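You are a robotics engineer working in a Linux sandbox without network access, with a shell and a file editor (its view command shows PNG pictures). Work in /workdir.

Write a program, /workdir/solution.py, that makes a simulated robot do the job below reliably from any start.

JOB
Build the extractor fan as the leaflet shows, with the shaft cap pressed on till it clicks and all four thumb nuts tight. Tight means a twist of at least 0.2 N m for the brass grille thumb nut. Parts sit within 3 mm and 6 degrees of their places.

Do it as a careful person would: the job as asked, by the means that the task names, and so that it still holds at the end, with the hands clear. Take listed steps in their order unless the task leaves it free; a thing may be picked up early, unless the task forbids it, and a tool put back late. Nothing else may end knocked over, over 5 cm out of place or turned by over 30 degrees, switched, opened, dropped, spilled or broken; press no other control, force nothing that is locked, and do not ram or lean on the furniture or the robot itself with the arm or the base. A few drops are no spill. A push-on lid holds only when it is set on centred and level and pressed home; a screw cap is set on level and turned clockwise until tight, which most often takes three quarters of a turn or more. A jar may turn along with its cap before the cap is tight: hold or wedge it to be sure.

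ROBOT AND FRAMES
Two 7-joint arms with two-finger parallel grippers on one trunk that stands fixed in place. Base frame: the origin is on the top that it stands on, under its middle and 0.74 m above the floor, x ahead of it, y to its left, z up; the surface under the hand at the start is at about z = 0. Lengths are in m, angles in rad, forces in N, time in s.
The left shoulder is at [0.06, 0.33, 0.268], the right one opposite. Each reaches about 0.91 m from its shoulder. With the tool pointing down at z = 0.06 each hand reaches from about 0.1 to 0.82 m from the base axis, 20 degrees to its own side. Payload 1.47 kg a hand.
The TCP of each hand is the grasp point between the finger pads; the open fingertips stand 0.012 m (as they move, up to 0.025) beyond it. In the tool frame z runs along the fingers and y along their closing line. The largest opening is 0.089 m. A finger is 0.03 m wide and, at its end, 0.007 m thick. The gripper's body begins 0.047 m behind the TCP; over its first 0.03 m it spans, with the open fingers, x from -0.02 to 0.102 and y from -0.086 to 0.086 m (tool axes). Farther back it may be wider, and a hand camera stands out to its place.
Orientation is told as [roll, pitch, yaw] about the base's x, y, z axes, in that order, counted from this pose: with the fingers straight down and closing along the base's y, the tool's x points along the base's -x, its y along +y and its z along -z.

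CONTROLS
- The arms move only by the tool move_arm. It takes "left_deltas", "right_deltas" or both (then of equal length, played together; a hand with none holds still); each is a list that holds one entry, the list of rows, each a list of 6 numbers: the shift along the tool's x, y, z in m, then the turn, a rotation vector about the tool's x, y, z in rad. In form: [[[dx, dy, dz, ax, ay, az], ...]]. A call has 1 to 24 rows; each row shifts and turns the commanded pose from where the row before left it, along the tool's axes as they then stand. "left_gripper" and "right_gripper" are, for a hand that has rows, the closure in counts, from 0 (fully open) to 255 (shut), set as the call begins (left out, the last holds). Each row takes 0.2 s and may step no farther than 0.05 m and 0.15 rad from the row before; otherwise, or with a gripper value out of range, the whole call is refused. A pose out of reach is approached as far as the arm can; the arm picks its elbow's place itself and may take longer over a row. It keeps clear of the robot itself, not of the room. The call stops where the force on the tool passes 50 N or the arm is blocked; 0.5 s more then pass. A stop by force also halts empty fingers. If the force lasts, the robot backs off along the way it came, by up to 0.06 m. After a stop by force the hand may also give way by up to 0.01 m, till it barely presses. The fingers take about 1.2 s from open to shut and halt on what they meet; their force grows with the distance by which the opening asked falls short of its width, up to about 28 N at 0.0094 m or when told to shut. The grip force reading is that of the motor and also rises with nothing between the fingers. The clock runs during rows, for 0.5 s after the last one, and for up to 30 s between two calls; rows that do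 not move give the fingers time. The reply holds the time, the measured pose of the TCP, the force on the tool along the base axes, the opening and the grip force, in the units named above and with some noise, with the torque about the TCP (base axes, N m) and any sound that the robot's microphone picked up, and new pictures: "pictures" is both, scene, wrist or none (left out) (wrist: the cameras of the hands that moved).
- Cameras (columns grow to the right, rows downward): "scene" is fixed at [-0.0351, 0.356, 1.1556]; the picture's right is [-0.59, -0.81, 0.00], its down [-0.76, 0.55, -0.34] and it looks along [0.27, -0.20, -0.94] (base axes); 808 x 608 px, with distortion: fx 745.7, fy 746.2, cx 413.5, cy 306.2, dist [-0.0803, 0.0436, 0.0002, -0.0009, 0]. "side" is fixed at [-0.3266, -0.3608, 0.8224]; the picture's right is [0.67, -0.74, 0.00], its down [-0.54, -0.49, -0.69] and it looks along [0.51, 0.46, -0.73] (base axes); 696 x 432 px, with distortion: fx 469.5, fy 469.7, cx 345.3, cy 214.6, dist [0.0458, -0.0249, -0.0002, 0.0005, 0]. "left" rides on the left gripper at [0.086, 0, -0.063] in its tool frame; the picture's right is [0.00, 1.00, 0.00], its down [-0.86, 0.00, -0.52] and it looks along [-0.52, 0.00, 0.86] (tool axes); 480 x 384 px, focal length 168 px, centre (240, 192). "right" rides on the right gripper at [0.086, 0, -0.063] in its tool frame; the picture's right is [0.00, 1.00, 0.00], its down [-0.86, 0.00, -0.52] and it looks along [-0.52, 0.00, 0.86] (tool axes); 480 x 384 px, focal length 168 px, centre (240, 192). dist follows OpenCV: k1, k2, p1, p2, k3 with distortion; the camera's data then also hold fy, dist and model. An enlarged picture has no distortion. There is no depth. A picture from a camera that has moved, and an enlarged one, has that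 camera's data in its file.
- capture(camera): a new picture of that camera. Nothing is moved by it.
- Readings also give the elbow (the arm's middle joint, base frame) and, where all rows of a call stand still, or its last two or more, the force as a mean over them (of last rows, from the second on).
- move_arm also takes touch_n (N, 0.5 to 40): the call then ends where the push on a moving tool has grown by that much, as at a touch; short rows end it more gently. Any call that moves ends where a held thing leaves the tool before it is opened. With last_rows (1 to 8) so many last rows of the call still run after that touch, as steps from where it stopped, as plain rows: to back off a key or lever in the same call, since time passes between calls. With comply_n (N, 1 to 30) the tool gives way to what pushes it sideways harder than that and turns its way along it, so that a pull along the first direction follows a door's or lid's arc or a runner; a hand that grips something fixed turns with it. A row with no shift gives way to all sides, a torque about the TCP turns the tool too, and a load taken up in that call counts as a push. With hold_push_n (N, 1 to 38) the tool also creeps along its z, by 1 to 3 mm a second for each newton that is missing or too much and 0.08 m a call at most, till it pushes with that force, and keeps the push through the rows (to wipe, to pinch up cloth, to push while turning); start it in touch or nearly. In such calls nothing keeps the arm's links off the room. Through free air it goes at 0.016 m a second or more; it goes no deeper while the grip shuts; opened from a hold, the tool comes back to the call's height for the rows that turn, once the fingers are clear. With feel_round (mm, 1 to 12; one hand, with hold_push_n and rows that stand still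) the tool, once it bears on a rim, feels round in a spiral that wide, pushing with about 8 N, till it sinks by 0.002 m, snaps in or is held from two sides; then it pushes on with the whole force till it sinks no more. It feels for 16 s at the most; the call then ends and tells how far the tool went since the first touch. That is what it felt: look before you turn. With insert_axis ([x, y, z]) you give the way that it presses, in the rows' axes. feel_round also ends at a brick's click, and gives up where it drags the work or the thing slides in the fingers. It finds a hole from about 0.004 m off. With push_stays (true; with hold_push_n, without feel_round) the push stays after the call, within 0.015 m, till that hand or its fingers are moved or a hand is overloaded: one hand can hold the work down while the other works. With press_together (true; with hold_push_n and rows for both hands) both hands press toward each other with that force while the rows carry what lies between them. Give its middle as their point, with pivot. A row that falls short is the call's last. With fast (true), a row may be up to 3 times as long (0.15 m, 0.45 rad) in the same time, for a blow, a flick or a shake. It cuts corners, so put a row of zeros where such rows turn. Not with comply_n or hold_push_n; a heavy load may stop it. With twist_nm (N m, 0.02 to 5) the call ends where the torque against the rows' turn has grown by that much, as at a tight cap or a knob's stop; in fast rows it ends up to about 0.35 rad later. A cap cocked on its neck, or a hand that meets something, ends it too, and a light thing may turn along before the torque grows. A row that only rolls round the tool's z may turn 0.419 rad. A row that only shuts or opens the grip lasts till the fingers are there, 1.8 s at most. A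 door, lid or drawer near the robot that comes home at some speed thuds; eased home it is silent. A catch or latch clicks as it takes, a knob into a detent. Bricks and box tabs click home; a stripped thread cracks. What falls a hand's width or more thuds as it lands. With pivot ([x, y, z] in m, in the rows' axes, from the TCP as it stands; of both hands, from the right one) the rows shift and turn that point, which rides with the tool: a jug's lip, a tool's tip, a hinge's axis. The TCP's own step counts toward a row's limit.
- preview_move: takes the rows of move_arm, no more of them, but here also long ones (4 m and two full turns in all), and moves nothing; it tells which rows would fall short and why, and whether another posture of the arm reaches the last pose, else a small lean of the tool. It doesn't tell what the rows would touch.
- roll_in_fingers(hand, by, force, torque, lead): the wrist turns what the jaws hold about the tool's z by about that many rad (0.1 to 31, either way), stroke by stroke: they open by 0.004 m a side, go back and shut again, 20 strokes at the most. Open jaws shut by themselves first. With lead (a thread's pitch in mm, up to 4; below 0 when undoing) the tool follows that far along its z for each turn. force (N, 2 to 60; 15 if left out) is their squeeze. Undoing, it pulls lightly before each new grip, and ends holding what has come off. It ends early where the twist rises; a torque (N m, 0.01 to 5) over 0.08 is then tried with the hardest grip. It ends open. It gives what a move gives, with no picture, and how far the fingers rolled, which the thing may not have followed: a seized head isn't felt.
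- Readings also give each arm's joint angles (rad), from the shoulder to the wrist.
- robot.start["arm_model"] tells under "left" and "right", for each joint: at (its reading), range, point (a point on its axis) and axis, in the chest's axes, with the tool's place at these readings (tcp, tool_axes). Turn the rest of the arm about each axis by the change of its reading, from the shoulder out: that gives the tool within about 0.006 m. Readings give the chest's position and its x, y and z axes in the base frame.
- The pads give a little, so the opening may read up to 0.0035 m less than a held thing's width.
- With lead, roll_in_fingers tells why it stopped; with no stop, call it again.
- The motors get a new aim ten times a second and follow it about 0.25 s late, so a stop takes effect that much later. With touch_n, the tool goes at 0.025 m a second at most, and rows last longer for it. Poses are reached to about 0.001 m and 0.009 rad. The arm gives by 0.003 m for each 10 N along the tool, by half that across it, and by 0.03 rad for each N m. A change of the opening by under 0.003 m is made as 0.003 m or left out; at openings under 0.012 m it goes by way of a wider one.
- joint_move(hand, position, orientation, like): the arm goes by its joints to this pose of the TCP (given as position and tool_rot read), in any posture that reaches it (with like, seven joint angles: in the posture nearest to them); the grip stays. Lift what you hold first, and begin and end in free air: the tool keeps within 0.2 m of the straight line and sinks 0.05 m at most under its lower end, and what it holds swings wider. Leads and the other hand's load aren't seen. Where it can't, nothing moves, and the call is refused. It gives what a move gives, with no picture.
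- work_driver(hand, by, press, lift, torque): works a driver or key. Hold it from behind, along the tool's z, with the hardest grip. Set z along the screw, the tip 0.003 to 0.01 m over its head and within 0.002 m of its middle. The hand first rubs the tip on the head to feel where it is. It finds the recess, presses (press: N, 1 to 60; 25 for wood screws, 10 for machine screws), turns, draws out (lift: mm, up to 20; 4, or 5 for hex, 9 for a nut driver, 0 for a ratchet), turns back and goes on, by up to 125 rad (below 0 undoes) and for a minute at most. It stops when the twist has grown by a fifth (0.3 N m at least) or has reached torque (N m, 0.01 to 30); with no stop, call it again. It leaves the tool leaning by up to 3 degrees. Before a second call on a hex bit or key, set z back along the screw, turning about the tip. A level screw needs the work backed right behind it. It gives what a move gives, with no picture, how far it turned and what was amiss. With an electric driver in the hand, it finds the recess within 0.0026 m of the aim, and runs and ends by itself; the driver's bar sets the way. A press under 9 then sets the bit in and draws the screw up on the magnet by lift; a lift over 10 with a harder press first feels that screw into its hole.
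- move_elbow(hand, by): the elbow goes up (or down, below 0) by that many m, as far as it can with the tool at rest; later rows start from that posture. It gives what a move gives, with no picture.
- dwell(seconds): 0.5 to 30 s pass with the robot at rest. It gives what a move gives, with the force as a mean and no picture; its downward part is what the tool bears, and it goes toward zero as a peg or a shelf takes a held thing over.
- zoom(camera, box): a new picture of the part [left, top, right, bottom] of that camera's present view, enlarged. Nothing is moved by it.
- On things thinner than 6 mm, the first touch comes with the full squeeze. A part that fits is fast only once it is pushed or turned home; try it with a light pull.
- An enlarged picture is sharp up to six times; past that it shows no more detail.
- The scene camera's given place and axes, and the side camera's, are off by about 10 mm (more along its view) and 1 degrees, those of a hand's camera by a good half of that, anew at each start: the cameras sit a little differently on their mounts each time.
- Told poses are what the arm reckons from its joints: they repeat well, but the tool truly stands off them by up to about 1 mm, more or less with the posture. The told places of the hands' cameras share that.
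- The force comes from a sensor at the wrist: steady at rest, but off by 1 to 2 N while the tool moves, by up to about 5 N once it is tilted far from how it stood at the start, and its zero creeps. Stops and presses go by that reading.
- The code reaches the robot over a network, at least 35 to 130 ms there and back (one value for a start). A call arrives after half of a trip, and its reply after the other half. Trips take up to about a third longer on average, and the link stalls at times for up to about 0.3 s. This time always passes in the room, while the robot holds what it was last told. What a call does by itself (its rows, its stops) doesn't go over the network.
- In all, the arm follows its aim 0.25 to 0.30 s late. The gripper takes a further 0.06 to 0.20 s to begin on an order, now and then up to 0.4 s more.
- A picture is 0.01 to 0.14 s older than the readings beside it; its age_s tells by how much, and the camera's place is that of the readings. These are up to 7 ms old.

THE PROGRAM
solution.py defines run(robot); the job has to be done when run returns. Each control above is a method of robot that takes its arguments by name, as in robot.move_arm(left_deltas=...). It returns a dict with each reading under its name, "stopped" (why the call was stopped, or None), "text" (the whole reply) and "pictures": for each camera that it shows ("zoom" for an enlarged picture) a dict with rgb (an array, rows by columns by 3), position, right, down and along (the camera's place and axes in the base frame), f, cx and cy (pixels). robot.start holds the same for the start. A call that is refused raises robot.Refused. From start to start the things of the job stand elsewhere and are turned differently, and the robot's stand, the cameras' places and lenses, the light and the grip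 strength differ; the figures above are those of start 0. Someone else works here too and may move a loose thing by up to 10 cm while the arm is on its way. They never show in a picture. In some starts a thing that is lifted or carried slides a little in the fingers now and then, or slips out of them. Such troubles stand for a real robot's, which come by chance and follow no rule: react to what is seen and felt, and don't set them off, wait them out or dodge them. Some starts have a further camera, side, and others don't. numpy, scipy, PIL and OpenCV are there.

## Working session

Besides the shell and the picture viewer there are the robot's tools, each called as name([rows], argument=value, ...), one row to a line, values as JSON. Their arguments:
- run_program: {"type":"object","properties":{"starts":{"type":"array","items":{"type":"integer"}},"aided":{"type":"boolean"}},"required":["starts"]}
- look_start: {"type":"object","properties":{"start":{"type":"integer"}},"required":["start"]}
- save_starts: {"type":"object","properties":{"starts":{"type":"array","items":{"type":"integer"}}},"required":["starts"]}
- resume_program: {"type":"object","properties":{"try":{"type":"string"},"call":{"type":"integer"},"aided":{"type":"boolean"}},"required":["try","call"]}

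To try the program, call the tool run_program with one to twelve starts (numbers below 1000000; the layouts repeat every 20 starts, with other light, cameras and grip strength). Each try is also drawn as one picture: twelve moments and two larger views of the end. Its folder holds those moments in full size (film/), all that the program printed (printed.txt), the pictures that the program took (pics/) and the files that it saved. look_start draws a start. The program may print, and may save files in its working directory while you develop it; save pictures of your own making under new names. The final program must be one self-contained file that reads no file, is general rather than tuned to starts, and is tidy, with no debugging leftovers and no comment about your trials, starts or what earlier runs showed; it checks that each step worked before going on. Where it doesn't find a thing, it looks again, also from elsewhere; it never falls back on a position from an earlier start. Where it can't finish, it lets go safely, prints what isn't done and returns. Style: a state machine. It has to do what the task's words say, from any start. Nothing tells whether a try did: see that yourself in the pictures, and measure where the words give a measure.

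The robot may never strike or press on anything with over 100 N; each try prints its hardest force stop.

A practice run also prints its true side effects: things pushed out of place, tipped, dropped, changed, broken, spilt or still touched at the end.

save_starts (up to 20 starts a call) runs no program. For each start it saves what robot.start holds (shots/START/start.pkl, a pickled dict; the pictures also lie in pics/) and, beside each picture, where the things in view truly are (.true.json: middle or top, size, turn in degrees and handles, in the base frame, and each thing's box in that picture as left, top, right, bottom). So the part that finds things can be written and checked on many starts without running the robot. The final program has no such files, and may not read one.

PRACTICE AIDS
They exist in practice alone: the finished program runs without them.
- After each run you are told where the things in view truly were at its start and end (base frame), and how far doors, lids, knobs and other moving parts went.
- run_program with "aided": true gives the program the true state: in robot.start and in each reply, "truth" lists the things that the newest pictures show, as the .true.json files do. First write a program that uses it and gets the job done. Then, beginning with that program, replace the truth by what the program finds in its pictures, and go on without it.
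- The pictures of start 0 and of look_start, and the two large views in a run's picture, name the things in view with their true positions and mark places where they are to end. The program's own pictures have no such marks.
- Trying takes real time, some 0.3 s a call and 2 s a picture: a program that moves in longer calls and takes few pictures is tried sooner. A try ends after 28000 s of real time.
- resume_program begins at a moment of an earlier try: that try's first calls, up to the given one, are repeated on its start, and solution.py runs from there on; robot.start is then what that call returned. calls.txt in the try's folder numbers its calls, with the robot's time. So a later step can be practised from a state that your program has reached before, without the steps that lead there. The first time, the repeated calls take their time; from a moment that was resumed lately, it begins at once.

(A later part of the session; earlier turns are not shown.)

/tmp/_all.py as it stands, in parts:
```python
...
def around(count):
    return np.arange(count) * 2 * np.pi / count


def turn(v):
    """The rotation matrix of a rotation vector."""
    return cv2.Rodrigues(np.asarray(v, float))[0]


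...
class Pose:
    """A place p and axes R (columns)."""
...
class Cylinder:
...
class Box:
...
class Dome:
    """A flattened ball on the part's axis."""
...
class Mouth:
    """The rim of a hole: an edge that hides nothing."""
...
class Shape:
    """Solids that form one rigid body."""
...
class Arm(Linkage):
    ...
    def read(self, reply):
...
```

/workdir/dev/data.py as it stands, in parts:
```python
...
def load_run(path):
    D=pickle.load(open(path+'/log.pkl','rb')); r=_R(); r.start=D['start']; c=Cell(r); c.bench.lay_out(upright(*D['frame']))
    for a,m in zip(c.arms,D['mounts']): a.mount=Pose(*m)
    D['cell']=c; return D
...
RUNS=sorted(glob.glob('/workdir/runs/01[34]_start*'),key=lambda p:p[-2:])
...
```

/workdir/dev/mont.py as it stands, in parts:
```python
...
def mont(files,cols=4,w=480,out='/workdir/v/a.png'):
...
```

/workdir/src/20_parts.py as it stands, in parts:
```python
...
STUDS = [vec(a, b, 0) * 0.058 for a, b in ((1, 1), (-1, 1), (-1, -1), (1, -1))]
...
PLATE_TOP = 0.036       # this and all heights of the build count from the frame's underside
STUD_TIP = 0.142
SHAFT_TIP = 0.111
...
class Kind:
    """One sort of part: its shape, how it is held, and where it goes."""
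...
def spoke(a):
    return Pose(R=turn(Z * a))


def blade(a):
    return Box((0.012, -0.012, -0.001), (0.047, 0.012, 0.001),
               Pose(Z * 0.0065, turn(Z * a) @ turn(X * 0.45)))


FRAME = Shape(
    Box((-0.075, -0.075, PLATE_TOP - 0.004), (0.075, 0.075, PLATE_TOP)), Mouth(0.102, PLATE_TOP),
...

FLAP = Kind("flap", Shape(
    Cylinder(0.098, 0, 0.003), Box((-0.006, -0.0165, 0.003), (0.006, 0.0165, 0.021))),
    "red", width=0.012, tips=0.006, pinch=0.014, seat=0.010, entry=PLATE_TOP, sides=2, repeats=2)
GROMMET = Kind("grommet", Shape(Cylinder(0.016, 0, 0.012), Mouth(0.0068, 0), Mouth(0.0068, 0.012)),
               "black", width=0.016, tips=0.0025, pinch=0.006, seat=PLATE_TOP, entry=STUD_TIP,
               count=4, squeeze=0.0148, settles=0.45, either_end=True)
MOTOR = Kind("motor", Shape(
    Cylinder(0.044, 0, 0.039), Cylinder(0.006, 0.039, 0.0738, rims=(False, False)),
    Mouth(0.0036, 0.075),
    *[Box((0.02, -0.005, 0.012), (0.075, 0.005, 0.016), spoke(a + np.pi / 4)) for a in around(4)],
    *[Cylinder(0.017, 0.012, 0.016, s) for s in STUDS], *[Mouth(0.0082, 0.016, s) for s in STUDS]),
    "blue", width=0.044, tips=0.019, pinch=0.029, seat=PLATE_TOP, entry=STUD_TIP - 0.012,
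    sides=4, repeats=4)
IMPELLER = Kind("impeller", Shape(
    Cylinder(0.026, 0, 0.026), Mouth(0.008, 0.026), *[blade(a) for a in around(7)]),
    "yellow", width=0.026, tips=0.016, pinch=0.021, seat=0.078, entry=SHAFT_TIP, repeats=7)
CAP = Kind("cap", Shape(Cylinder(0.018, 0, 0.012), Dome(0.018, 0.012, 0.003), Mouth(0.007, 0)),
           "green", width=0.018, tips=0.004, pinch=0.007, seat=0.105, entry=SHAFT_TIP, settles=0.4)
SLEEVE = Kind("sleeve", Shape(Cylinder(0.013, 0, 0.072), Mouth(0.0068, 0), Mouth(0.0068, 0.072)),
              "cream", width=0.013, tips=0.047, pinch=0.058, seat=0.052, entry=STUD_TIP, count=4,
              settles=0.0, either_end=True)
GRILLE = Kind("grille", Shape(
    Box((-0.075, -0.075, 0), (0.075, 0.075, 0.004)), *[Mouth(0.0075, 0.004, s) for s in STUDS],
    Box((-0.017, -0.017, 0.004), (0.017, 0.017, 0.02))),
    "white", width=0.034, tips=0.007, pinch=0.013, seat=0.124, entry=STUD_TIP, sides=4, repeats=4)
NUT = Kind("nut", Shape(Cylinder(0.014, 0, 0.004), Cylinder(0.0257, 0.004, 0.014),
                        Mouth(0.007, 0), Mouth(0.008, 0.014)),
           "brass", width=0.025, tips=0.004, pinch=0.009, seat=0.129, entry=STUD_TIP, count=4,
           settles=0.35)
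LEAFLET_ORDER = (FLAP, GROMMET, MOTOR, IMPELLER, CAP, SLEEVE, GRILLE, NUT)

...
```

```bash
cd /workdir && cat src/40_arm.py
```

```text
# ---------------------------------------------------------------- the arms

FULL_OPENING = 0.0888
PALM = -0.0463
CAMERA = Pose((0.086, 0, -0.063), np.array([Y, (-0.8565, 0, -0.5162), (-0.5162, 0, 0.8565)]).T)
CAMERA_CASE = Shape(Box((0.062, -0.025, -0.10), (0.106, 0.025, -0.046)),
                    Box((0.03, -0.015, -0.15), (0.09, 0.015, -0.09)))
LINK_MARGIN = 0.012
STILL = [0.0] * 6


def fingertip(opening):
    """How far beyond the TCP the fingertips stand."""
    return np.sqrt(0.055 ** 2 - (opening / 2 - 0.0089) ** 2) - 0.030


@functools.lru_cache(None)
def gripper(opening):
    tip, inner = fingertip(opening), opening / 2
    fingers = [Box((-half, side * y0, tip - z0), (half, side * (inner + thick), tip - z1))
               for half, y0, thick, z0, z1 in ((0.016, inner, 0.0095, 0, 0.022),
                                               (0.016, inner, 0.018, 0.022, 0.042),
                                               (0.02, min(inner, 0.03), 0.038, 0.042, 0.095))
               for side in (-1, 1)]
    return Shape(*fingers, Box((-0.021, -0.04, -0.08), (0.021, 0.04, PALM)),
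                 Cylinder(0.08, -0.15, -0.077), Box((-0.052, -0.022, -0.12), (0, 0.022, -0.078)))


class Linkage:
    """An arm's kinematics and its bulk, as balls. A posture is a list of seven joint angles."""

    def __init__(self, start, hand):
        model = start["arm_model"][hand]
        chest = Pose(start["chest position"], np.array(start["chest axes"]).T)
        self.side = 1 if hand == "left" else -1
        self.known, self.limits = np.array(model["at"]), np.array(model["range"])
        self.pivots, self.axes = chest.out(model["point"]), unit(model["axis"] @ chest.R.T)
        self.tcp = chest @ Pose(model["tcp"], np.array(model["tool_axes"]).T)
        self.shoulder = self.pivots[0]
        balls = [(link, a + t * (b - a), r) for link, a, b, r in self.capsules()
                 for t in np.linspace(0, 1, 2 + int(norm(b - a) / 0.04))]
        self.link, self.centres, self.radii = (np.array(column) for column in zip(*balls))
        foot = flat(self.shoulder)[:2]
        self.stand = Thing(Shape(Cylinder(0.096, 0, 0.32, foot), Cylinder(0.128, 0, 0.012, foot),
                                 Box((-0.085, -0.04, 0), (0, 0.04, 0.06), Pose(np.r_[foot, 0]))))

    def capsules(self):
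        _, lateral, upper, hinge, fore, cross, flange = -self.side * self.axes
        s, e, w, f = self.pivots[[1, 3, 4, 6]]
        knee = w - 0.245 * fore
        chains = ((2, 0.048, s + 0.03 * lateral, s + 0.09 * lateral,
                   s + 0.08 * lateral + 0.09 * upper, s + 0.16 * upper),
                  (3, 0.047, s + 0.16 * upper, e + 0.035 * hinge, e - 0.08 * hinge),
                  (4, 0.045, e - 0.08 * hinge, knee - 0.07 * hinge, knee, w - 0.16 * fore),
                  (5, 0.035, w - 0.14 * fore, w - 0.06 * fore - 0.06 * cross, w - 0.06 * cross),
                  (6, 0.041, w - 0.05 * cross, w + 0.01 * cross, f - 0.12 * flange, f))
        return [(link, a, b, r) for link, r, *ends in chains for a, b in zip(ends, ends[1:])]

    def links(self, posture):
        """How each link has turned and shifted from where the model gives it."""
        turns, shifts = [np.eye(3)], [np.zeros(3)]
        for pivot, axis, by in zip(self.pivots, self.axes, posture - self.known):
            joint = turn(axis * by)
            shifts.append(shifts[-1] + turns[-1] @ (pivot - joint @ pivot))
            turns.append(turns[-1] @ joint)
        return np.array(turns), np.array(shifts)

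    def tool_at(self, posture):
        turns, shifts = self.links(posture)
        return Pose(shifts[7], turns[7]) @ self.tcp

    def balls(self, posture):
        turns, shifts = self.links(posture)
        return np.einsum("nij,nj->ni", turns[self.link], self.centres) + shifts[self.link]

    def steer(self, posture, goal, moving=np.ones(7), stride=0.15):
        """Moves the joints as little as it can to bring the tool straight to a pose."""
        for _ in range(45):
            turns, shifts = self.links(posture)
            tool = Pose(shifts[7], turns[7]) @ self.tcp
            error = np.r_[goal.p - tool.p, turn_of(goal.R @ tool.R.T)]
            if norm(error) < 3e-4:
                return posture
            axes = np.einsum("nij,nj->ni", turns[:7], self.axes)
            pivots = np.einsum("nij,nj->ni", turns[:7], self.pivots) + shifts[:7]
            J = np.hstack([np.cross(axes, tool.p - pivots), axes]).T * moving
            step = J.T @ np.linalg.solve(J @ J.T + 1e-4 * np.eye(6), error)
            posture = posture + step / max(1, np.abs(step).max() / stride)
        return None

    def allows(self, posture, spare=0.12):
        return posture is not None and bool(
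            ((posture > self.limits[:, 0] + spare) & (posture < self.limits[:, 1] - spare)).all())

    def follow(self, posture, goal):
        """The posture in which a straight move to a pose ends, or None."""
        posture = self.steer(posture, goal)
        return posture if self.allows(posture) else None

    def postures(self, goal):
        """Postures that reach a pose, with the elbow first upright and then swung aside."""
        wrist = goal.p - 0.25 * goal.axis - self.shoulder
        bearing = -self.side * np.arctan2(wrist[1], wrist[0])
        for swivel in (0, 0.7, -0.7, 1.4, -1.4):
            seed = vec(bearing - swivel, 0, swivel, 1.3, 0, 1.3, 0)
            x = goal.R[:, 0] @ self.tool_at(seed).R
            seed[6] = -self.side * np.arctan2(x[1], x[0])
            posture = self.steer(seed, goal, vec(1, 1, 0, 1, 1, 1, 1), 0.4)
            if posture is None and swivel == 0:
                return
            if posture is not None:
                posture[::2] = wrap(posture[::2])
                if self.allows(posture):
                    yield posture


def hand_at(tool, opening, load=None):
    """The things that ride with the tool; a load's pose counts from the tool."""
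    hand = [Thing(gripper(round(opening, 4)), tool), Thing(CAMERA_CASE, tool)]
    return hand + ([load.at(tool @ load.pose)] if load else [])


def least_gap(things, others, enough=0.03):
    return min((a.gap(b, enough) for a in things for b in others), default=enough)


class Arm(Linkage):
    """An arm with its latest readings, its motions and its camera."""

    def __init__(self, robot, hand):
        super().__init__(robot.start, hand)
        self.robot, self.hand = robot, hand
        self.opening, self.load = FULL_OPENING, None
        self.mount, self.gains = Pose(), np.ones(3)
        self.read(robot.start)

    def read(self, reply):
        def reading(name):
            return np.array(reply[f"{self.hand}_{name}"], float)

        axes = Rotation.from_euler("xyz", reading("tool_rot")).as_matrix() @ TOOL_DOWN
        self.tool, self.posture = Pose(reading("position"), axes), reading("joint angles")
        self.force, self.torque = reading("wrist_force"), reading("torque")
        self.width = float(reading("width"))
        self.stopped, self.text = reply.get("stopped") or "", reply.get("text", "")

    def bulk(self, posture=None):
        """The arm's links and its hand as things."""
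        tool = self.tool if posture is None else self.tool_at(posture)
        balls = self.balls(self.posture if posture is None else posture)
        return [Thing(Shape(Balls(balls, self.radii)))] + hand_at(tool, self.opening, self.load)

    def link_room(self, posture, obstacles, enough=0.03):
        """The room that the links have, from the obstacles and from the hand and the stand."""
        balls, radii = self.balls(posture), self.radii + LINK_MARGIN
        hand = hand_at(self.tool_at(posture), self.opening)
        inner, outer = self.link <= 3, self.link >= 5
        return min(*(thing.room(balls, radii, enough) for thing in obstacles),
                   *(thing.room(balls[inner], radii[inner], enough) for thing in hand),
                   (cdist(balls[inner], balls[outer]) - radii[inner, None] - radii[outer]).min(),
                   self.stand.room(balls[outer], radii[outer], enough))

    def room(self, posture, obstacles, enough=0.03):
        hand = hand_at(self.tool_at(posture), self.opening, self.load)
        return min(least_gap(hand, obstacles + [self.stand], enough),
                   self.link_room(posture, obstacles, enough))

    def way_is_free(self, a, b, obstacles, margin):
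        """Whether the joints can go evenly from one posture to another."""
        shares = np.linspace(0, 1, 3 + int(np.abs(b - a) @ (9, 9, 6, 7, 4, 4, 2.5)))[1:-1]
        start, end = self.tool_at(a).p, self.tool_at(b).p
        for share in shares[np.argsort(np.abs(shares - 0.5))]:
            posture = a + share * (b - a)
            p = self.tool_at(posture).p
            if norm(p - start - share * (end - start)) > 0.15 or p[2] < min(start[2], end[2]) - 0.03:
                return False
            if self.room(posture, obstacles) < margin:
                return False
        return True

    def route(self, goal, obstacles):
        """The postures by which the arm can get to a goal posture, or None."""
        here = self.posture
        margin = min(0.015, *(self.room(end, obstacles) - 0.003 for end in (here, goal)))
        stops = [here, goal]
        for height in (0.26, 0.38):
            raised = [self.follow(end, tool.shifted(Z * max(height - tool.p[2], 0)))
                      for end in (here, goal) for tool in [self.tool_at(end)]]
            stops += [posture for posture in raised if posture is not None]
        for bearing, bend in ((0.5, 1.5), (0.25, 2.3), (0.75, 2.3), (0.5, 2.3)):
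            between = here + bearing * (goal - here)
            stops.append(vec(between[0] + between[2], -0.35, 0, bend, 0, 1.2, between[6]))
        usable = [i for i in range(2, len(stops)) if self.room(stops[i], obstacles) > margin]

        @functools.lru_cache(None)
        def free(i, k):
            return self.way_is_free(stops[i], stops[k], obstacles, margin)

        for count in range(4):
            for vias in itertools.permutations(usable, count):
                path = (0, *vias, 1)
                if all(free(*sorted(leg)) for leg in zip(path, path[1:])):
                    return [stops[i] for i in path[1:]]
        return None

    def swing(self, posture, tool):
        angles = Rotation.from_matrix(tool.R @ TOOL_DOWN).as_euler("xyz")
        self.read(self.robot.joint_move(hand=self.hand, position=tool.p.tolist(),
                                        orientation=angles.tolist(), like=posture.tolist()))

    def play(self, rows, opening=None, **options):
        if opening is not None:
            self.opening = max(opening, 0.0)
            options[f"{self.hand}_gripper"] = int(round(255 * (1 - self.opening / FULL_OPENING)))
        rows = [[float(v) for v in row] for row in rows]
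        self.read(self.robot.move_arm(**{f"{self.hand}_deltas": [rows]}, **options))

    def grip(self, opening):
        self.play([STILL], opening)

    def line(self, goal, step=0.04, **options):
        """Moves the tool straight to a pose; tells whether nothing stopped it."""
        start = self.tool
        count = 1 + int(max(norm(goal.p - start.p) / step, start.turn_to(goal) / 0.12))
        poses = [start.towards(goal, i / count) for i in range(count + 1)]
        rows = [np.r_[a.into(b.p), turn_of(a.R.T @ b.R)] for a, b in zip(poses, poses[1:])]
        for first in range(0, count, 24):
            self.play(rows[first:first + 24], **options)
            if self.stopped:
                return False
        return True

    def nudge(self, shift):
        """Shifts the tool's aim, and rests long enough for a steady force reading."""
        self.play([np.r_[shift @ self.tool.R, 0, 0, 0], STILL, STILL])

    def picture(self, point=None, radius=None):
        """The hand camera's whole picture, or the part of it round a point, enlarged."""
        box = [0, 0, 480, 384]
        if point is not None:
            c = (self.tool @ CAMERA @ self.mount).into(point)
            depth = max(c[2], 0.03)
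            half = np.clip(168 * radius * norm(c) / depth ** 2 / 0.8, 40, 240) * vec(1, 0.8)
            middle = np.clip((240, 192) + 168 * c[:2] / depth, half, (480, 384) - half)
            box = np.r_[middle - half, middle + half].round().astype(int).tolist()
        return self.robot.zoom(camera=self.hand, box=box)["pictures"]["zoom"]
```

```bash
cd /workdir && cat src/45_cell.py dev/lib.py dev/data.py dev/fake.py dev/collect.py dev/mk.sh dev/pr.sh
```

```text
# ---------------------------------------------------------------- the bench and getting about on it

class Setback(Exception):
    """A step did not work out."""


class Bench:
    """What is known to be where."""

    def __init__(self):
        self.frame = None
        self.floor = [Thing(Shape(Box((0.15, -1, -0.04), (1, 1, 0.16))))]
        self.fixtures = [Thing(MAST)]
        self.loose = []
        self.fitted = []        # their poses count from the frame

    def lay_out(self, frame):
        self.frame = upright(flat(frame.p) + Z * MAT_TOP, wrap(frame.yaw, np.pi / 2))
        self.origin = upright(flat(frame.p), self.frame.yaw)
        self.floor = [Thing(Shape(solid), self.origin) for solid in (MAT, TOP)]
        self.fixtures = [Thing(MAST)] + [Thing(Shape(solid), self.origin)
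                                         for solid in (LEAFLET, *WALLS)]

    def fan(self):
        if self.frame is None:
            return []
        return [Thing(FRAME_BULK, self.frame)] + [t.at(self.frame @ t.pose) for t in self.fitted]

    def obstacles(self, but=None):
        loose = [thing for thing in self.loose if thing is not but]
        return self.floor + self.fixtures + self.fan() + loose


class Cell:
    """Both arms on the bench. One moves at a time, and the other makes way for it."""

    def __init__(self, robot):
        self.robot, self.bench = robot, Bench()
        self.arms = [Arm(robot, "left"), Arm(robot, "right")]
        self.active = self.arms[0]

    def other(self, arm):
        return self.arms[self.arms[0] is arm]

    def obstacles(self, arm, but=None):
        """What an arm has to keep clear of, even once the other has made way."""
        return self.bench.obstacles(but) + [self.other(arm).stand]

    def reach(self, arm, tools, obstacles, margin=0.0):
        """Postures along a run of straight moves that leave the links room, or None."""
        for posture in arm.postures(tools[0]):
            run = []
            for tool in tools:
                posture = arm.follow(posture, tool)
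                if posture is None or arm.link_room(posture, obstacles) < margin:
                    break
                run.append(posture)
            else:
                return run
        return None

    def travel(self, arm, posture, tool):
        route = arm.route(posture, self.obstacles(arm) + self.other(arm).bulk())
        for stop in route or ():
            self.active = arm
            arm.swing(stop, tool if stop is route[-1] else arm.tool_at(stop))
            if arm.stopped:
                raise Setback(f"the {arm.hand} arm was stopped on its way")
        return route is not None

    def parkings(self, arm):
        """Resting places for an arm with their postures: near to it, and far from the fan."""
        fan = self.bench.frame.p if self.bench.frame else 0.3 * X
        spots = [arm.shoulder + Z * rise + out * heading(bearing)
                 for bearing in np.arange(-1.75, 1.8, 0.35) for out, rise in ((0.3, 0.08), (0.22, 0.2))]
        spots.sort(key=lambda p: norm(p - arm.tool.p) / 5 - min(norm(flat(p - fan)), 0.5))
        for spot in spots:
            back = arm.shoulder - spot
            tool = Pose(spot, pointing_down(np.arctan2(back[1], back[0])))
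            for posture in arm.postures(tool):
                if arm.room(posture, self.obstacles(arm)) > 0.012:
                    yield posture, tool

    def go(self, arm, run, tool):
        """Takes an arm to the first posture of a run, with the other arm clear of all of it."""
        idle = self.other(arm)
        swept = [thing for posture in run for thing in arm.bulk(posture)]
        if least_gap(swept, idle.bulk(), 0.05) > 0.04 and self.travel(arm, run[0], tool):
            return True
        clear = (parking for parking in self.parkings(idle)
                 if least_gap(swept, idle.bulk(parking[0]), 0.05) > 0.04)
        for posture, parked in itertools.islice(clear, 4):
            if (arm.route(run[0], self.obstacles(arm) + idle.bulk(posture))
                    and self.travel(idle, posture, parked) and self.travel(arm, run[0], tool)):
                return True
        return False

    def covers(self, but=None, looking=None):
        """What may hide things from a camera; looking is the arm that bears the camera."""
        covers = self.bench.fixtures + self.bench.fan() + self.bench.loose
        for arm in self.arms:
            covers += [arm.stand] + [thing for thing in arm.bulk()
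                                     if arm is not looking or thing.shape is not CAMERA_CASE]
        return [thing for thing in covers if thing is not but]

    def view(self, arm, point=None, radius=None):
        return View(arm.picture(point, radius), arm.mount, self.covers(looking=arm), arm.gains)

    def visit(self, point, distance, shunned=()):
        """Brings a hand to where its camera sees a point, but not to a shunned pose."""
        def cost(choice):
            arm, tool, pitch = choice
            return (2 * pitch + 0.15 * arm.tool.turn_to(tool) + 0.3 * (arm is not self.active)
                    + 3 * abs(norm(flat(tool.p - arm.shoulder)) - 0.35))

        choices = [(arm, Pose(point - distance * axes[:, 2], axes), pitch)
                   for arm in self.arms for pitch in (0, 0.4, 0.8) for yaw in around(12)
                   for axes in [pointing_down(yaw, pitch)]]
        for arm, tool, _ in sorted(choices, key=cost):
            eye, hand, obstacles = (tool @ CAMERA).p, hand_at(tool, arm.opening), self.obstacles(arm)
            sight = point + np.linspace(0.03, distance, 20)[:, None] * unit(eye - point)
            if (any(norm(eye - (pose @ CAMERA).p) < 0.08 for pose in shunned)
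                    or min(thing.room(sight) for thing in obstacles + [arm.stand]) < 0.004
                    or least_gap(hand, obstacles + [arm.stand]) < 0.02
                    or least_gap(hand, [self.other(arm).stand], 0.09) < 0.08):
                continue
            run = self.reach(arm, [tool], obstacles, 0.005)
            if run and arm.bulk(run[0])[0].room(sight) > 0.01 and self.go(arm, run, tool):
                return arm
        return None

    def locate_frame(self):
        """Finds the frame roughly, in the first pictures or else in new ones."""
        def views():
            for name, picture in self.robot.start["pictures"].items():
                arm = next((arm for arm in self.arms if arm.hand == name), None)
                yield View(picture, covers=self.covers(looking=arm))
            for y in (0.0, 0.2, -0.2):
                arm = self.visit(vec(0.3, y, 0.17), 0.17)
                if arm:
                    yield self.view(arm)
                yield View(self.robot.capture(camera="scene")["pictures"]["scene"],
                           covers=self.covers())

        for view in views():
            fit = find_frame(view)
            if fit.score > FRAME_SCORE and view.share_shown(fit.thing) > 0.5:
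                return self.bench.lay_out(fit.thing.pose)
        raise Setback("the fan's frame is nowhere to be seen")

    def calibrate(self, arm):
        """Looks at the frame from all sides to learn where the hand's camera truly sits."""
        frame, sightings = self.bench.frame, []
        plans = []
        for i, yaw in enumerate(around(6)):
            tool = Pose(frame.p + Z * (0.21, 0.26)[i % 2] + 0.02 * heading(yaw), pointing_down(yaw))
            run = self.reach(arm, [tool], self.obstacles(arm))
            if run and arm.room(run[0], self.obstacles(arm)) > 0.005:
                plans.append((run, tool))
        towards = -np.sign(arm.posture[6])
        for run, tool in sorted(plans, key=lambda plan: towards * plan[0][0][6]):
            if not self.go(arm, run, tool):
                continue
            view = self.view(arm, frame.p + Z * PLATE_TOP, 0.12)
            view.covers = [cover for cover in view.covers if cover.shape is not FRAME_BULK]
            fit = find_frame(view)
            if fit.score > FRAME_SCORE and norm(fit.thing.pose.p - frame.p) < 0.08:
                sightings.append((view, fit))
        if len(sightings) < 3:
            raise Setback(f"the {arm.hand} camera does not show the frame")
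        mount, frame, miss = calibrate(sightings, arm.mount)
        if miss > 2.5:
            raise Setback(f"the {arm.hand} camera's pictures of the frame disagree")
        arm.mount = mount
        self.bench.lay_out(frame)
        return sightings, miss
import glob,sys,os,pickle,json,time
_src=''.join(open(f).read()+'\n\n' for f in sorted(glob.glob('/workdir/src/*.py')))
open('/tmp/_all.py','w').write(_src)
exec(compile(_src,'/tmp/_all.py','exec'))
from PIL import Image
sys.path.insert(0,'/workdir/dev')
from mont import mont
np.set_printoptions(precision=4,suppress=True,linewidth=200)
def draw(v,things,scale=2,text='',gamma=0.7,spacing=5):
    im=cv2.resize(v.rgb,None,fx=scale,fy=scale,interpolation=cv2.INTER_CUBIC)
    im=np.clip(255*(im/255.)**gamma,0,255).astype('u1')
    for t in things:
        for u in v.project(v.outline(t,spacing)[0]):
            cv2.circle(im,tuple(np.round(((u+0.5)*scale-0.5)*8).astype(int).tolist()),10,(255,0,255),-1,cv2.LINE_AA,3)
    if text: cv2.putText(im,text,(5,16*scale),0,0.5*scale,(0,255,255),scale)
    return im
def dimfit(make,x0,steps,reaches=(12,8,6,4,3,2,2,1.5,1.5),free=None,verbose=True):
    """make(x)-> list of (view,thing). reach in px."""
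    from scipy.spatial import cKDTree
    x=np.array(x0,float); free=list(range(len(x))) if free is None else free
    for reach in reaches:
        obs=[]
        for v,t in make(x):
            P,T=v.outline(t)
            if len(P)<4: obs.append(None); continue
            px=v.pixel(t.middle); n,off,w=v.find_edges(P,T,reach*px)
            obs.append((P,n,off/px,w,t.pose.into(P),T@t.pose.R,px,v.camera))
        def res(x):
            out=[]
            for (v,t),o in zip(make(x),obs):
                if o is None: continue
                al=t.shape.edges(t.pose.into(v.camera.p),o[6])
                _,i=cKDTree(np.hstack([al[:,:3],al[:,3:]*0.02])).query(np.hstack([o[4],o[5]*0.02]))
                a=al[i]; P=a[:,:3]+a[:,3:]*((o[4]-a[:,:3])*a[:,3:]).sum(1,keepdims=True)
                P=o[7].out(v.camera.into(t.pose.out(P)))
                out.append(((P-o[0])*o[1]).sum(1)/o[6])
            return np.concatenate(out)
        E=np.eye(len(x))
        J=np.stack([(res(x+E[k]*steps[k])-res(x-E[k]*steps[k]))/(2*steps[k]) for k in free],1)
        off=np.concatenate([o[2] for o in obs if o]); w=np.concatenate([o[3] for o in obs if o]); d=np.zeros(len(free))
        for it in range(6):
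            r=off-J@d; W=w/(1+(r/(reach/3))**2)**(1 if it else 0.3)
            A=J.T@(J*W[:,None])+np.diag(1/(np.array(steps)[free]*20)**2); d=np.linalg.solve(A,J.T@(W*off))
        x[free]+=d
    if verbose: print('rms',np.sqrt((W*r*r).sum()/W.sum()).round(2),'inl',(w*(abs(r)<1)).mean().round(2),len(r))
    return x
def start(s): return pickle.load(open(f'/workdir/shots/{s}/start.pkl','rb'))
def truth(s): return json.load(open(f'/workdir/shots/{s}/pics/000_scene.true.json'))['things']
def frame_xy(s):
    T=[]
    for c in ('scene','side','left','right'):
        f=f'/workdir/shots/{s}/pics/000_{c}.true.json'
        if os.path.exists(f): T+=json.load(open(f))['things']
    sl=np.unique(np.array([t['centre'] for t in T if 'sleeve' in t['name']]),axis=0)
    return np.r_[(sl.min(0)+sl.max(0))[:2]/2+[0.055,0],0]
class _R: pass
def load_run(path):
    D=pickle.load(open(path+'/log.pkl','rb')); r=_R(); r.start=D['start']; c=Cell(r); c.bench.lay_out(upright(*D['frame']))
    for a,m in zip(c.arms,D['mounts']): a.mount=Pose(*m)
    D['cell']=c; return D
def set_view(D,e):
    c=D['cell']
    for a,(p,R,q,o) in zip(c.arms,e['arms']): a.tool,a.posture,a.opening=Pose(p,R),q,o
    arm=c.arms[e['hand']=='right']
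    return View(e['pic'],arm.mount,c.covers(looking=arm),arm.gains)
KIND={'red draft flap':FLAP,'fan motor':MOTOR,'yellow impeller':IMPELLER,'white fan grille':GRILLE,'rubber grommet':GROMMET,'cream spacer sleeve':SLEEVE,'green shaft cap':CAP,'brass grille thumb nut':NUT}
def true_thing(t):
    k=KIND[t['name']]; return k.at(upright((t['centre'][0],t['centre'][1],t['foot_top_z'][0]),np.radians(t['yaw']+90)))
RUNS=sorted(glob.glob('/workdir/runs/01[34]_start*'),key=lambda p:p[-2:])
def all_parts():
    for p in RUNS:
        D=load_run(p)
        for e in D['log']:
            if e['tag']=='part': yield int(p[-2:]),D,e
class FakeRobot:
    """kinematic stand-in for testing the planner"""
    class Refused(Exception): pass
    def __init__(s,n):
        s.start=start(n); s.state=dict(s.start); s.state['stopped']=None; s.moves=[]
    def joint_move(s,hand,position,orientation,like):
        s.state.update({hand+'_position':position,hand+'_tool_rot':orientation,hand+'_joint angles':like}); s.moves.append((hand,np.round(position,2))); return s.state
import pickle, time
def run(robot):
    t0=time.time(); c=Cell(robot); log=[]; truth={}
    def note(tag,arm,pic):
        log.append(dict(tag=tag,hand=arm.hand,pic=pic,arms=[(a.tool.p,a.tool.R,a.posture,a.opening) for a in c.arms]))
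    def tr(cam):
        for t in robot.capture(camera=cam).get('truth',[]): truth[(t['name'],tuple(t['centre']))]=t
    c.locate_frame(); print('frame',c.bench.frame.p)
    for arm in c.arms:
        S,miss=c.calibrate(arm); print(arm.hand,len(S),miss,arm.mount.p,turn_of(arm.mount.R),c.bench.frame.p,c.bench.frame.yaw,time.time()-t0)
        note('frame',arm,arm.picture())
    F=c.bench.origin
    for x,y in ((0.08,-0.3),(-0.15,-0.25),(0.05,0),(-0.15,0.1),(0.08,0.3),(-0.1,0.35)):
        arm=c.visit(F.out((x,y,0)),0.25)
        print('survey',x,y,arm and (arm.hand,arm.tool.p,arm.posture),time.time()-t0)
        if not arm: continue
        note('wide',arm,arm.picture()); 
    tr('scene'); tr('left'); tr('right')
    for t in robot.start['truth']: 
        if not any(k[0]==t['name'] and norm(vec(*k[1])-t['centre'])<0.005 for k in truth): print('start only',t)
    T=sorted(truth.values(),key=lambda t:-t['centre'][1]); seen={}
    for t in T:
        if 'frame' in t['name']: continue
        seen[t['name']]=seen.get(t['name'],0)+1
        if 'sleeve' in t['name'] and seen[t['name']] in (2,3): continue
        p=vec(*t['centre']); r=max(t['size'])*0.5+0.012
        for d in ((0.25,0.12) if t['tilt']>3 or seen[t['name']]==1 else (0.12,)):
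            arm=c.visit(p,d+(0.03 if t['size'][2]>0.05 else 0))
            if not arm: print('no vantage',t,d); continue
            note('part',arm,arm.picture(p,r)); log[-1]['truth']=t
            if d>0.2: note('wide',arm,arm.picture())
    tr('scene')
    pickle.dump(dict(start={k:v for k,v in robot.start.items() if k!='pictures'},log=log,truth=T,truth_end=list(truth.values()),mounts=[(a.mount.p,a.mount.R) for a in c.arms],frame=(c.bench.frame.p,c.bench.frame.yaw)),open('log.pkl','wb'))
    print('done',time.time()-t0)
#!/bin/bash
cd /workdir; python3 - "$@" <<'P'
import glob,sys
fs=sorted(glob.glob('src/*.py'))+sys.argv[1:]
s='\n\n'.join(open(f).read() for f in fs)
compile(s,'solution.py','exec'); open('solution.py','w').write(s)
P
#!/bin/bash
grep -v '^   like' /workdir/runs/$(printf %03d $1)_*/printed.txt | grep -v '^jm' | sed -e 's/the force on the tool changed by as much as was asked.*got/TOUCH/' | cut -c1-${2:-230}
```

```bash
cd /workdir && cat dev/mont.py; cat dev/e7.py dev/e8.py | head -120; cat shots/0/pics/000_scene.true.json | head -c 2500
```

```text
import sys,glob
from PIL import Image, ImageDraw
def mont(files,cols=4,w=480,out='/workdir/v/a.png'):
    ims=[Image.open(f).convert('RGB') if isinstance(f,str) else Image.fromarray(f) for f in files]
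    h=int(w*ims[0].height/ims[0].width); rows=(len(ims)+cols-1)//cols
    M=Image.new('RGB',(cols*w,rows*h))
    for i,im in enumerate(ims):
        im=im.resize((w,h),Image.BICUBIC)
        if isinstance(files[i],str): ImageDraw.Draw(im).text((3,3),files[i].split('/')[-1][:-4],fill=(255,0,255))
        M.paste(im,((i%cols)*w,(i//cols)*h))
    M.save(out)
if __name__=='__main__':
    run=glob.glob(f'/workdir/runs/{int(sys.argv[1]):03d}_*')[0]
    fs=sorted(f for f in glob.glob(run+'/pics/*.png') if not f.split('/')[-1].startswith('000'))
    fs=eval('fs[%s]'%sys.argv[2]) if ':' in sys.argv[2] else [fs[int(i)] for i in sys.argv[2].split(',')]
    mont(fs,int(sys.argv[3]) if len(sys.argv)>3 else 4,int(sys.argv[4]) if len(sys.argv)>4 else 480)
def run(robot):
    x=X(robot); L,Rr,H,S=x.L,x.R,x.H,x.S
    Rr.go(H+[0,0,0.24],down(-1.57))
    x.pick(Rr,[0.278,-0.462],0.028,-3.14,0.018,'cap'); x.tr('cap')
    Rr.jm(H+[0.001,0.0015,0.24],down(-1.57)); Rr.go(H+[0.001,0.0015,0.16],down(-1.57)); x.snap(Rr,'cap above',0.025,0.03); x.tr('cap')
    Rr.go(H+[0.001,0.0015,0.13],down(-1.57),touch_n=2,step=0.003,tag='touch'); x.tr('cap')
    for i in range(16):
        Rr.rows([[0,0,0.0015,0,0,0],[0]*6,[0]*6]); Rr.show('press')
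        if Rr.last['right_wrist_force'][2]>32: break
    x.snap(Rr,'cap pressed'); x.tr('cap')
    Rr.rows([[0,0,-0.012,0,0,0]]); Rr.show('back')
    for i in range(3):
        Rr.rows([[0,0,-0.001,0,0,0],[0]*6,[0]*6]); Rr.show('pull')
        if Rr.last['right_wrist_force'][2]<-3: break
    Rr.grip(cnt(0.03)); Rr.go(H+[0,0,0.17]); x.snap(Rr,'cap on',0.03,0.05); Rr.go(H+[0,0,0.26]); x.tr('cap')
    def sleeve(A,xy,yaw,s,yaw2):
        p=np.array([xy[0],xy[1],0.009+0.047+0.025])
        A.jm([p[0],p[1],0.22],down(yaw)); A.rows([[0]*6],grip=cnt(0.03))
        A.go(p+[0,0,0.03],down(yaw),tag=None); A.go(p,down(yaw),touch_n=5,tag=None); A.grip(255)
        A.go([p[0],p[1],0.26],tag=None)
        p=S[s]+[0,0,0.151+0.072+0.006]
        A.jm(p+[0,0,0.03],down(yaw2)); A.go(p,down(yaw2),tag=None)
        A.rows([[0,0,(A.p[2]-0.125)/4,0,0,0]]*4,touch_n=6); A.show('PUT sleeve')
        A.grip(cnt(0.026)); A.go([p[0],p[1],0.26],tag=None)
    sleeve(Rr,[0.31,-0.27],-1.57,2,-1.57); sleeve(Rr,[0.24,-0.27],-3.14,3,-1.57)
    Rr.jm([0.35,-0.33,0.25],down(-2.5))
    sleeve(L,[0.31,0.19],1.57,1,1.57); sleeve(L,[0.24,0.19],3.14,0,1.57)
    L.jm([0.35,0.3,0.25],down(2.5)); x.tr('sleeve')
    x.pick(Rr,[0.449,-0.372],0.009+0.006+0.025,np.radians(12-90),0.033,'grille',0.1)
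    Rr.jm(H+[0,0,0.24],down(-1.57)); Rr.go(H+[0,0,0.19],down(-1.57)); Rr.go(H+[0,0,0.15],touch_n=5,step=0.01,tag='grille'); Rr.grip(cnt(0.045)); Rr.go(H+[0,0,0.24]); x.tr('grille')
    x.pick(Rr,[0.305,-0.309],0.009+0.005+0.025,-3.14,0.026,'nut')
    Rr.jm(S[2]+[0,0,0.24],down(-1.57)); Rr.go(S[2]+[0,0,0.19],down(-1.57)); Rr.go(S[2]+[0,0,0.16],touch_n=3,step=0.005,tag='nut'); x.tr('nut')
    x.save()
    print('CALLS so far')
    for i in range(4):
        t=time.time()
        Rr.last=robot.roll_in_fingers(hand='right',by=31,force=15,torque=0.3,lead=1.0); Rr.show('roll'); print('real',time.time()-t); x.tr('nut'); x.snap(Rr,'nut',0.03)
        if 'twist' in Rr.last['text'] and i>1: break
    x.save()
def run(robot):
    x=X(robot); L,Rr,H,S=x.L,x.R,x.H,x.S
    q=lambda: Rr.last['right_joint angles']
    def spin(a,grip,dz=0.,step=0.419,**k):
        n=int(np.ceil(abs(a)/step)); t=time.time()
        Rr.rows([[0]*6]+[[0,0,dz/n,0,0,a/n]]*n,grip=grip,**k); Rr.show('spin %.2f'%a); print('   q',q(),'real',round(time.time()-t,1))
    Rr.grip(cnt(0.05))
    Rr.jm([0.28,-0.27,0.12],down(-2.9)); x.log.append(('peg','right',Rr.p,Rr.R,0,Rr.zoom_at([0.31,-0.27,0.015],0.02)))
    x.pick(Rr,[0.272,-0.214],0.009+0.002+0.025,-2.5,0.016,'grommet',c=cnt(0.0150))
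    Rr.jm(S[3]+[0.0005,0.001,0.24],down(-1.57)); Rr.go(S[3]+[0.0005,0.001,0.19],down(-1.57)); x.snap(Rr,'gr above',0.025,0.03)
    Rr.go(S[3]+[0.0005,0.001,0.178],down(-1.57))
    for i in range(6):
        Rr.rows([[0,0,0.002,0,0,0],[0]*6,[0]*6]); Rr.show('gr')
    x.snap(Rr,'gr on',0.025,0.02); x.tr('grommet')
    Rr.go(S[3]+[0,0,0.24]); x.tr('grommet')
    Rr.jm([0.28,-0.2,0.22],down(-2.5)); Rr.go([0.28,-0.2,0.038]); Rr.grip(cnt(0.03)); Rr.go([0.28,-0.2,0.2])
    x.pick(Rr,[0.337,-0.265],0.009+0.005+0.025,-3.14,0.026,'nut')
    Rr.jm(S[2]+[0.0005,0.001,0.24],down(-1.57)); Rr.go(S[2]+[0.0005,0.001,0.19],down(-1.57)); x.snap(Rr,'nut above',0.025,0.03); Rr.go(S[2]+[0.0005,0.001,0.16],touch_n=3,step=0.005,tag='nut'); x.tr('nut')
    x.save()
    if Rr.last['right_width']<0.02: return
    print(q())
    spin(-(q()[6]+2.6)/0.9,cnt(0.036))
    for i in range(6):
        spin(5.7,255,dz=5.7/6.283*0.001,twist_nm=0.1); x.tr('nut')
        spin(-5.7,cnt(0.034))
    spin(4.0,255,dz=4.0/6.283*0.001,twist_nm=0.1,step=0.25); x.tr('nut')
    for i in range(20):
        spin(0.08,255)
    x.tr('nut')
{"time_s": 0.0, "things": [{"name": "red draft flap", "centre": [0.405, 0.37, 0.02], "size": [0.098, 0.098, 0.021], "yaw": -90.0, "tilt": 0, "foot_top_z": [0.009, 0.03], "box": [234, 314, 280, 373]}, {"name": "fan motor", "centre": [0.399, 0.61, 0.045], "size": [0.133, 0.133, 0.075], "yaw": -29.0, "tilt": 13, "foot_top_z": [-0.012, 0.103], "box": [80, 390, 94, 401]}, {"name": "yellow impeller", "centre": [0.41, 0.06, 0.022], "size": [0.094, 0.096, 0.026], "yaw": -90.0, "tilt": 0, "foot_top_z": [0.009, 0.035], "box": [376, 210, 434, 263]}, {"name": "white fan grille", "centre": [0.38, -0.09, 0.019], "size": [0.15, 0.15, 0.02], "yaw": -90.0, "tilt": 0, "foot_top_z": [0.009, 0.029], "box": [425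, 151, 548, 260]}, {"name": "rubber grommet", "centre": [0.302, 0.359, 0.015], "size": [0.016, 0.016, 0.012], "yaw": -55.0, "tilt": 0, "foot_top_z": [0.009, 0.021], "box": [283, 383, 295, 395]}, {"name": "cream spacer sleeve", "centre": [0.26, 0.44, 0.045], "size": [0.013, 0.013, 0.072], "yaw": -90.0, "tilt": 0, "foot_top_z": [0.009, 0.081], "box": [246, 429, 264, 446]}, {"name": "rubber grommet", "centre": [0.101, 0.087, 0.006], "size": [0.016, 0.016, 0.012], "yaw": -125.0, "tilt": 0, "foot_top_z": [0.0, 0.012], "box": [500, 388, 511, 400]}, {"name": "cream spacer sleeve", "centre": [0.19, 0.44, 0.045], "size": [0.013, 0.013, 0.072], "yaw": -90.0, "tilt": 0, "foot_top_z": [0.009, 0.081], "box": [272, 469, 289, 484]}, {"name": "rubber grommet", "centre": [0.461, 0.268, 0.015], "size": [0.016, 0.016, 0.012], "yaw": 124.0, "tilt": 0, "foot_top_z": [0.009, 0.021], "box": [278, 275, 289, 287]}, {"name": "cream spacer sleeve", "centre": [0.26, -0.02, 0.045], "size": [0.013, 0.013, 0.072], "yaw": -90.0, "tilt": 0, "foot_top_z": [0.009, 0.081], "box": [494, 258, 506, 283]}, {"name": "rubber grommet", "centre": [0.148, 0.084, 0.015], "size": [0.016, 0.016, 0.012], "yaw": 80.0, "tilt": 0, "foot_top_z": [0.009, 0.021], "box": [484, 361, 494, 373]}, {"name": "cream spacer sleeve", "centre": [0.19, -0.02, 0.045], "size": [0.013, 0.013, 0.072], "yaw": -90.0, "tilt": 0, "foot_top_z": [0.009, 0.081], "box": [520, 292, 535, 315]}, {"name": "green shaft cap", "centre": [0.193, -0.29, 0.008], "size": [0.018, 0.018, 0.015], "yaw": 93.0, "tilt": 0, "foot_top_z": [0.0, 0.015], "box": [638, 218, 650, 231]}, {"name": "brass grille thumb nut", "centre": [0.048, 0.534, 0.007], "size": [0.026, 0.026, 0.014], "yaw": -87.0, "tilt": 0, "foot_top_z": [0.0, 0.014]}, {"name": "brass grille thumb nut",
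```

View /workdir/start0/pics/000_scene.png

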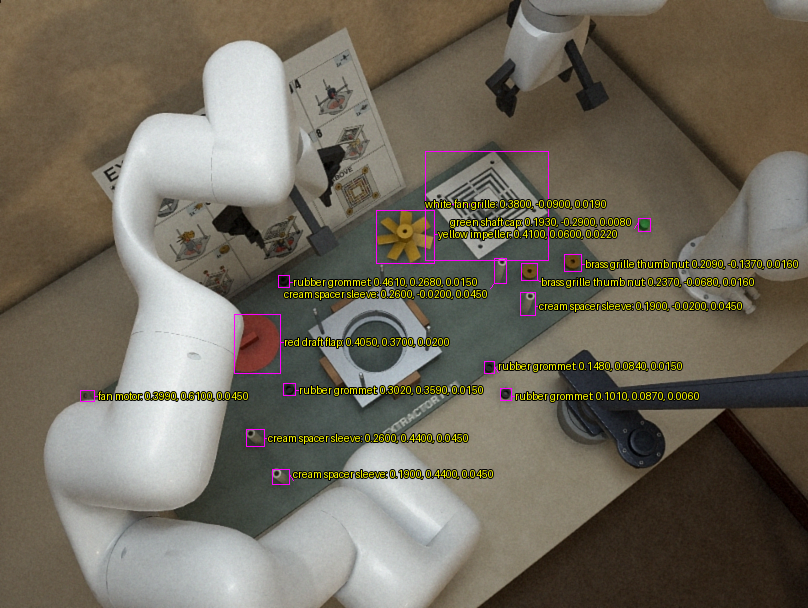

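```bash
cd /workdir && python3 - <<'P'
import re
s=open('src/20_parts.py').read()
a=s.index('def blade'); b=s.index('FRAME = Shape')
s=s[:a]+'''def blade(a):
    return Box((0.011, -0.0103, -0.0005), (0.047, 0.0103, 0.0005),
               Pose(Z * 0.007, turn(Z * (a - np.pi / 2)) @ turn(X * 0.387)))


'''+s[b:]
a=s.index('FLAP = Kind'); b=s.index('LEAFLET_ORDER')
s=s[:a]+'''FLAP = Kind("flap", Shape(
    Cylinder(0.098, 0, 0.003), Box((-0.0058, -0.0166, 0.003), (0.0058, 0.0166, 0.0202))),
    "red", width=0.012, tips=0.006, pinch=0.014, seat=0.010, entry=PLATE_TOP, sides=2, repeats=2)
GROMMET = Kind("grommet", Shape(Cylinder(0.016, 0, 0.012), Mouth(0.007, 0), Mouth(0.007, 0.012)),
               "black", width=0.016, tips=0.0025, pinch=0.006, seat=PLATE_TOP, entry=STUD_TIP,
               count=4, squeeze=0.0148, settles=0.45, either_end=True)
MOTOR = Kind("motor", Shape(
    Cylinder(0.044, 0, 0.0366), Cylinder(0.038, 0.0366, 0.042, rims=(False, True)),
    Cylinder(0.006, 0.042, 0.0738, rims=(False, False)), Mouth(0.0036, 0.075),
    *[Box((0.02, -0.0048, 0.012), (0.075, 0.0048, 0.016), spoke(a + np.pi / 4)) for a in around(4)],
    *[Cylinder(0.0172, 0.012, 0.016, s) for s in STUDS], *[Mouth(0.0087, 0.016, s) for s in STUDS]),
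    "blue", width=0.044, tips=0.019, pinch=0.029, seat=PLATE_TOP, entry=STUD_TIP - 0.012,
    sides=4, repeats=4)
IMPELLER = Kind("impeller", Shape(
    Cylinder(0.026, 0, 0.0262), Mouth(0.0078, 0.0262), *[blade(a) for a in around(7)]),
    "yellow", width=0.026, tips=0.016, pinch=0.021, seat=0.078, entry=SHAFT_TIP, repeats=7)
CAP = Kind("cap", Shape(Cylinder(0.018, 0, 0.012), Dome(0.018, 0.012, 0.003), Mouth(0.007, 0)),
           "green", width=0.018, tips=0.004, pinch=0.007, seat=0.105, entry=SHAFT_TIP, settles=0.4)
SLEEVE = Kind("sleeve", Shape(Cylinder(0.013, 0, 0.072), Mouth(0.007, 0), Mouth(0.007, 0.072)),
              "cream", width=0.013, tips=0.047, pinch=0.058, seat=0.052, entry=STUD_TIP, count=4,
              settles=0.0, either_end=True)
GRILLE = Kind("grille", Shape(
    Box((-0.075, -0.075, 0), (0.075, 0.075, 0.005)), *[Mouth(0.0075, 0.005, s) for s in STUDS],
    Box((-0.0168, -0.0168, 0.005), (0.0168, 0.0168, 0.0195))),
    "white", width=0.034, tips=0.007, pinch=0.013, seat=0.124, entry=STUD_TIP, sides=4, repeats=4)
NUT = Kind("nut", Shape(Cylinder(0.014, 0, 0.004), Cylinder(0.0254, 0.004, 0.014),
                        Mouth(0.007, 0), Mouth(0.0079, 0.014)),
           "brass", width=0.025, tips=0.004, pinch=0.009, seat=0.129, entry=STUD_TIP, count=4,
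           settles=0.35)
'''+s[b:]
open('src/20_parts.py','w').write(s)
P
cat > /tmp/t1.py <<'P'
exec(open('/workdir/dev/lib.py').read()); exec(open('/workdir/dev/data.py').read())
ims=[]
for p in RUNS[:16]:
    D=load_run(p); W=[e for e in D['log'] if e['tag']=='wide']
    ims.append(W[len(ims)%6]['pic']['rgb'])
    print(p[-2:],len(W),sum(e['tag']=='part' for e in D['log']),W[0]['pic']['rgb'].shape,W[0]['pic']['f'],end=' | ')
mont(ims,4,480)
P
python3 /tmp/t1.py
```

```text
20 14 22 (384, 480, 3) 167.9 | 21 14 22 (384, 480, 3) 167.9 | 22 14 22 (384, 480, 3) 167.9 | 23 14 22 (384, 480, 3) 167.9 | 24 14 22 (384, 480, 3) 167.9 | 25 14 22 (384, 480, 3) 167.9 | 26 14 22 (384, 480, 3) 167.9 | 27 14 22 (384, 480, 3) 167.9 | 28 14 22 (384, 480, 3) 167.9 | 29 15 23 (384, 480, 3) 167.9 | 30 14 22 (384, 480, 3) 167.9 | 31 14 22 (384, 480, 3) 167.9 | 32 14 22 (384, 480, 3) 167.9 | 33 14 22 (384, 480, 3) 167.9 | 36 14 22 (384, 480, 3) 167.9 | 37 14 22 (384, 480, 3) 167.9 | 
```

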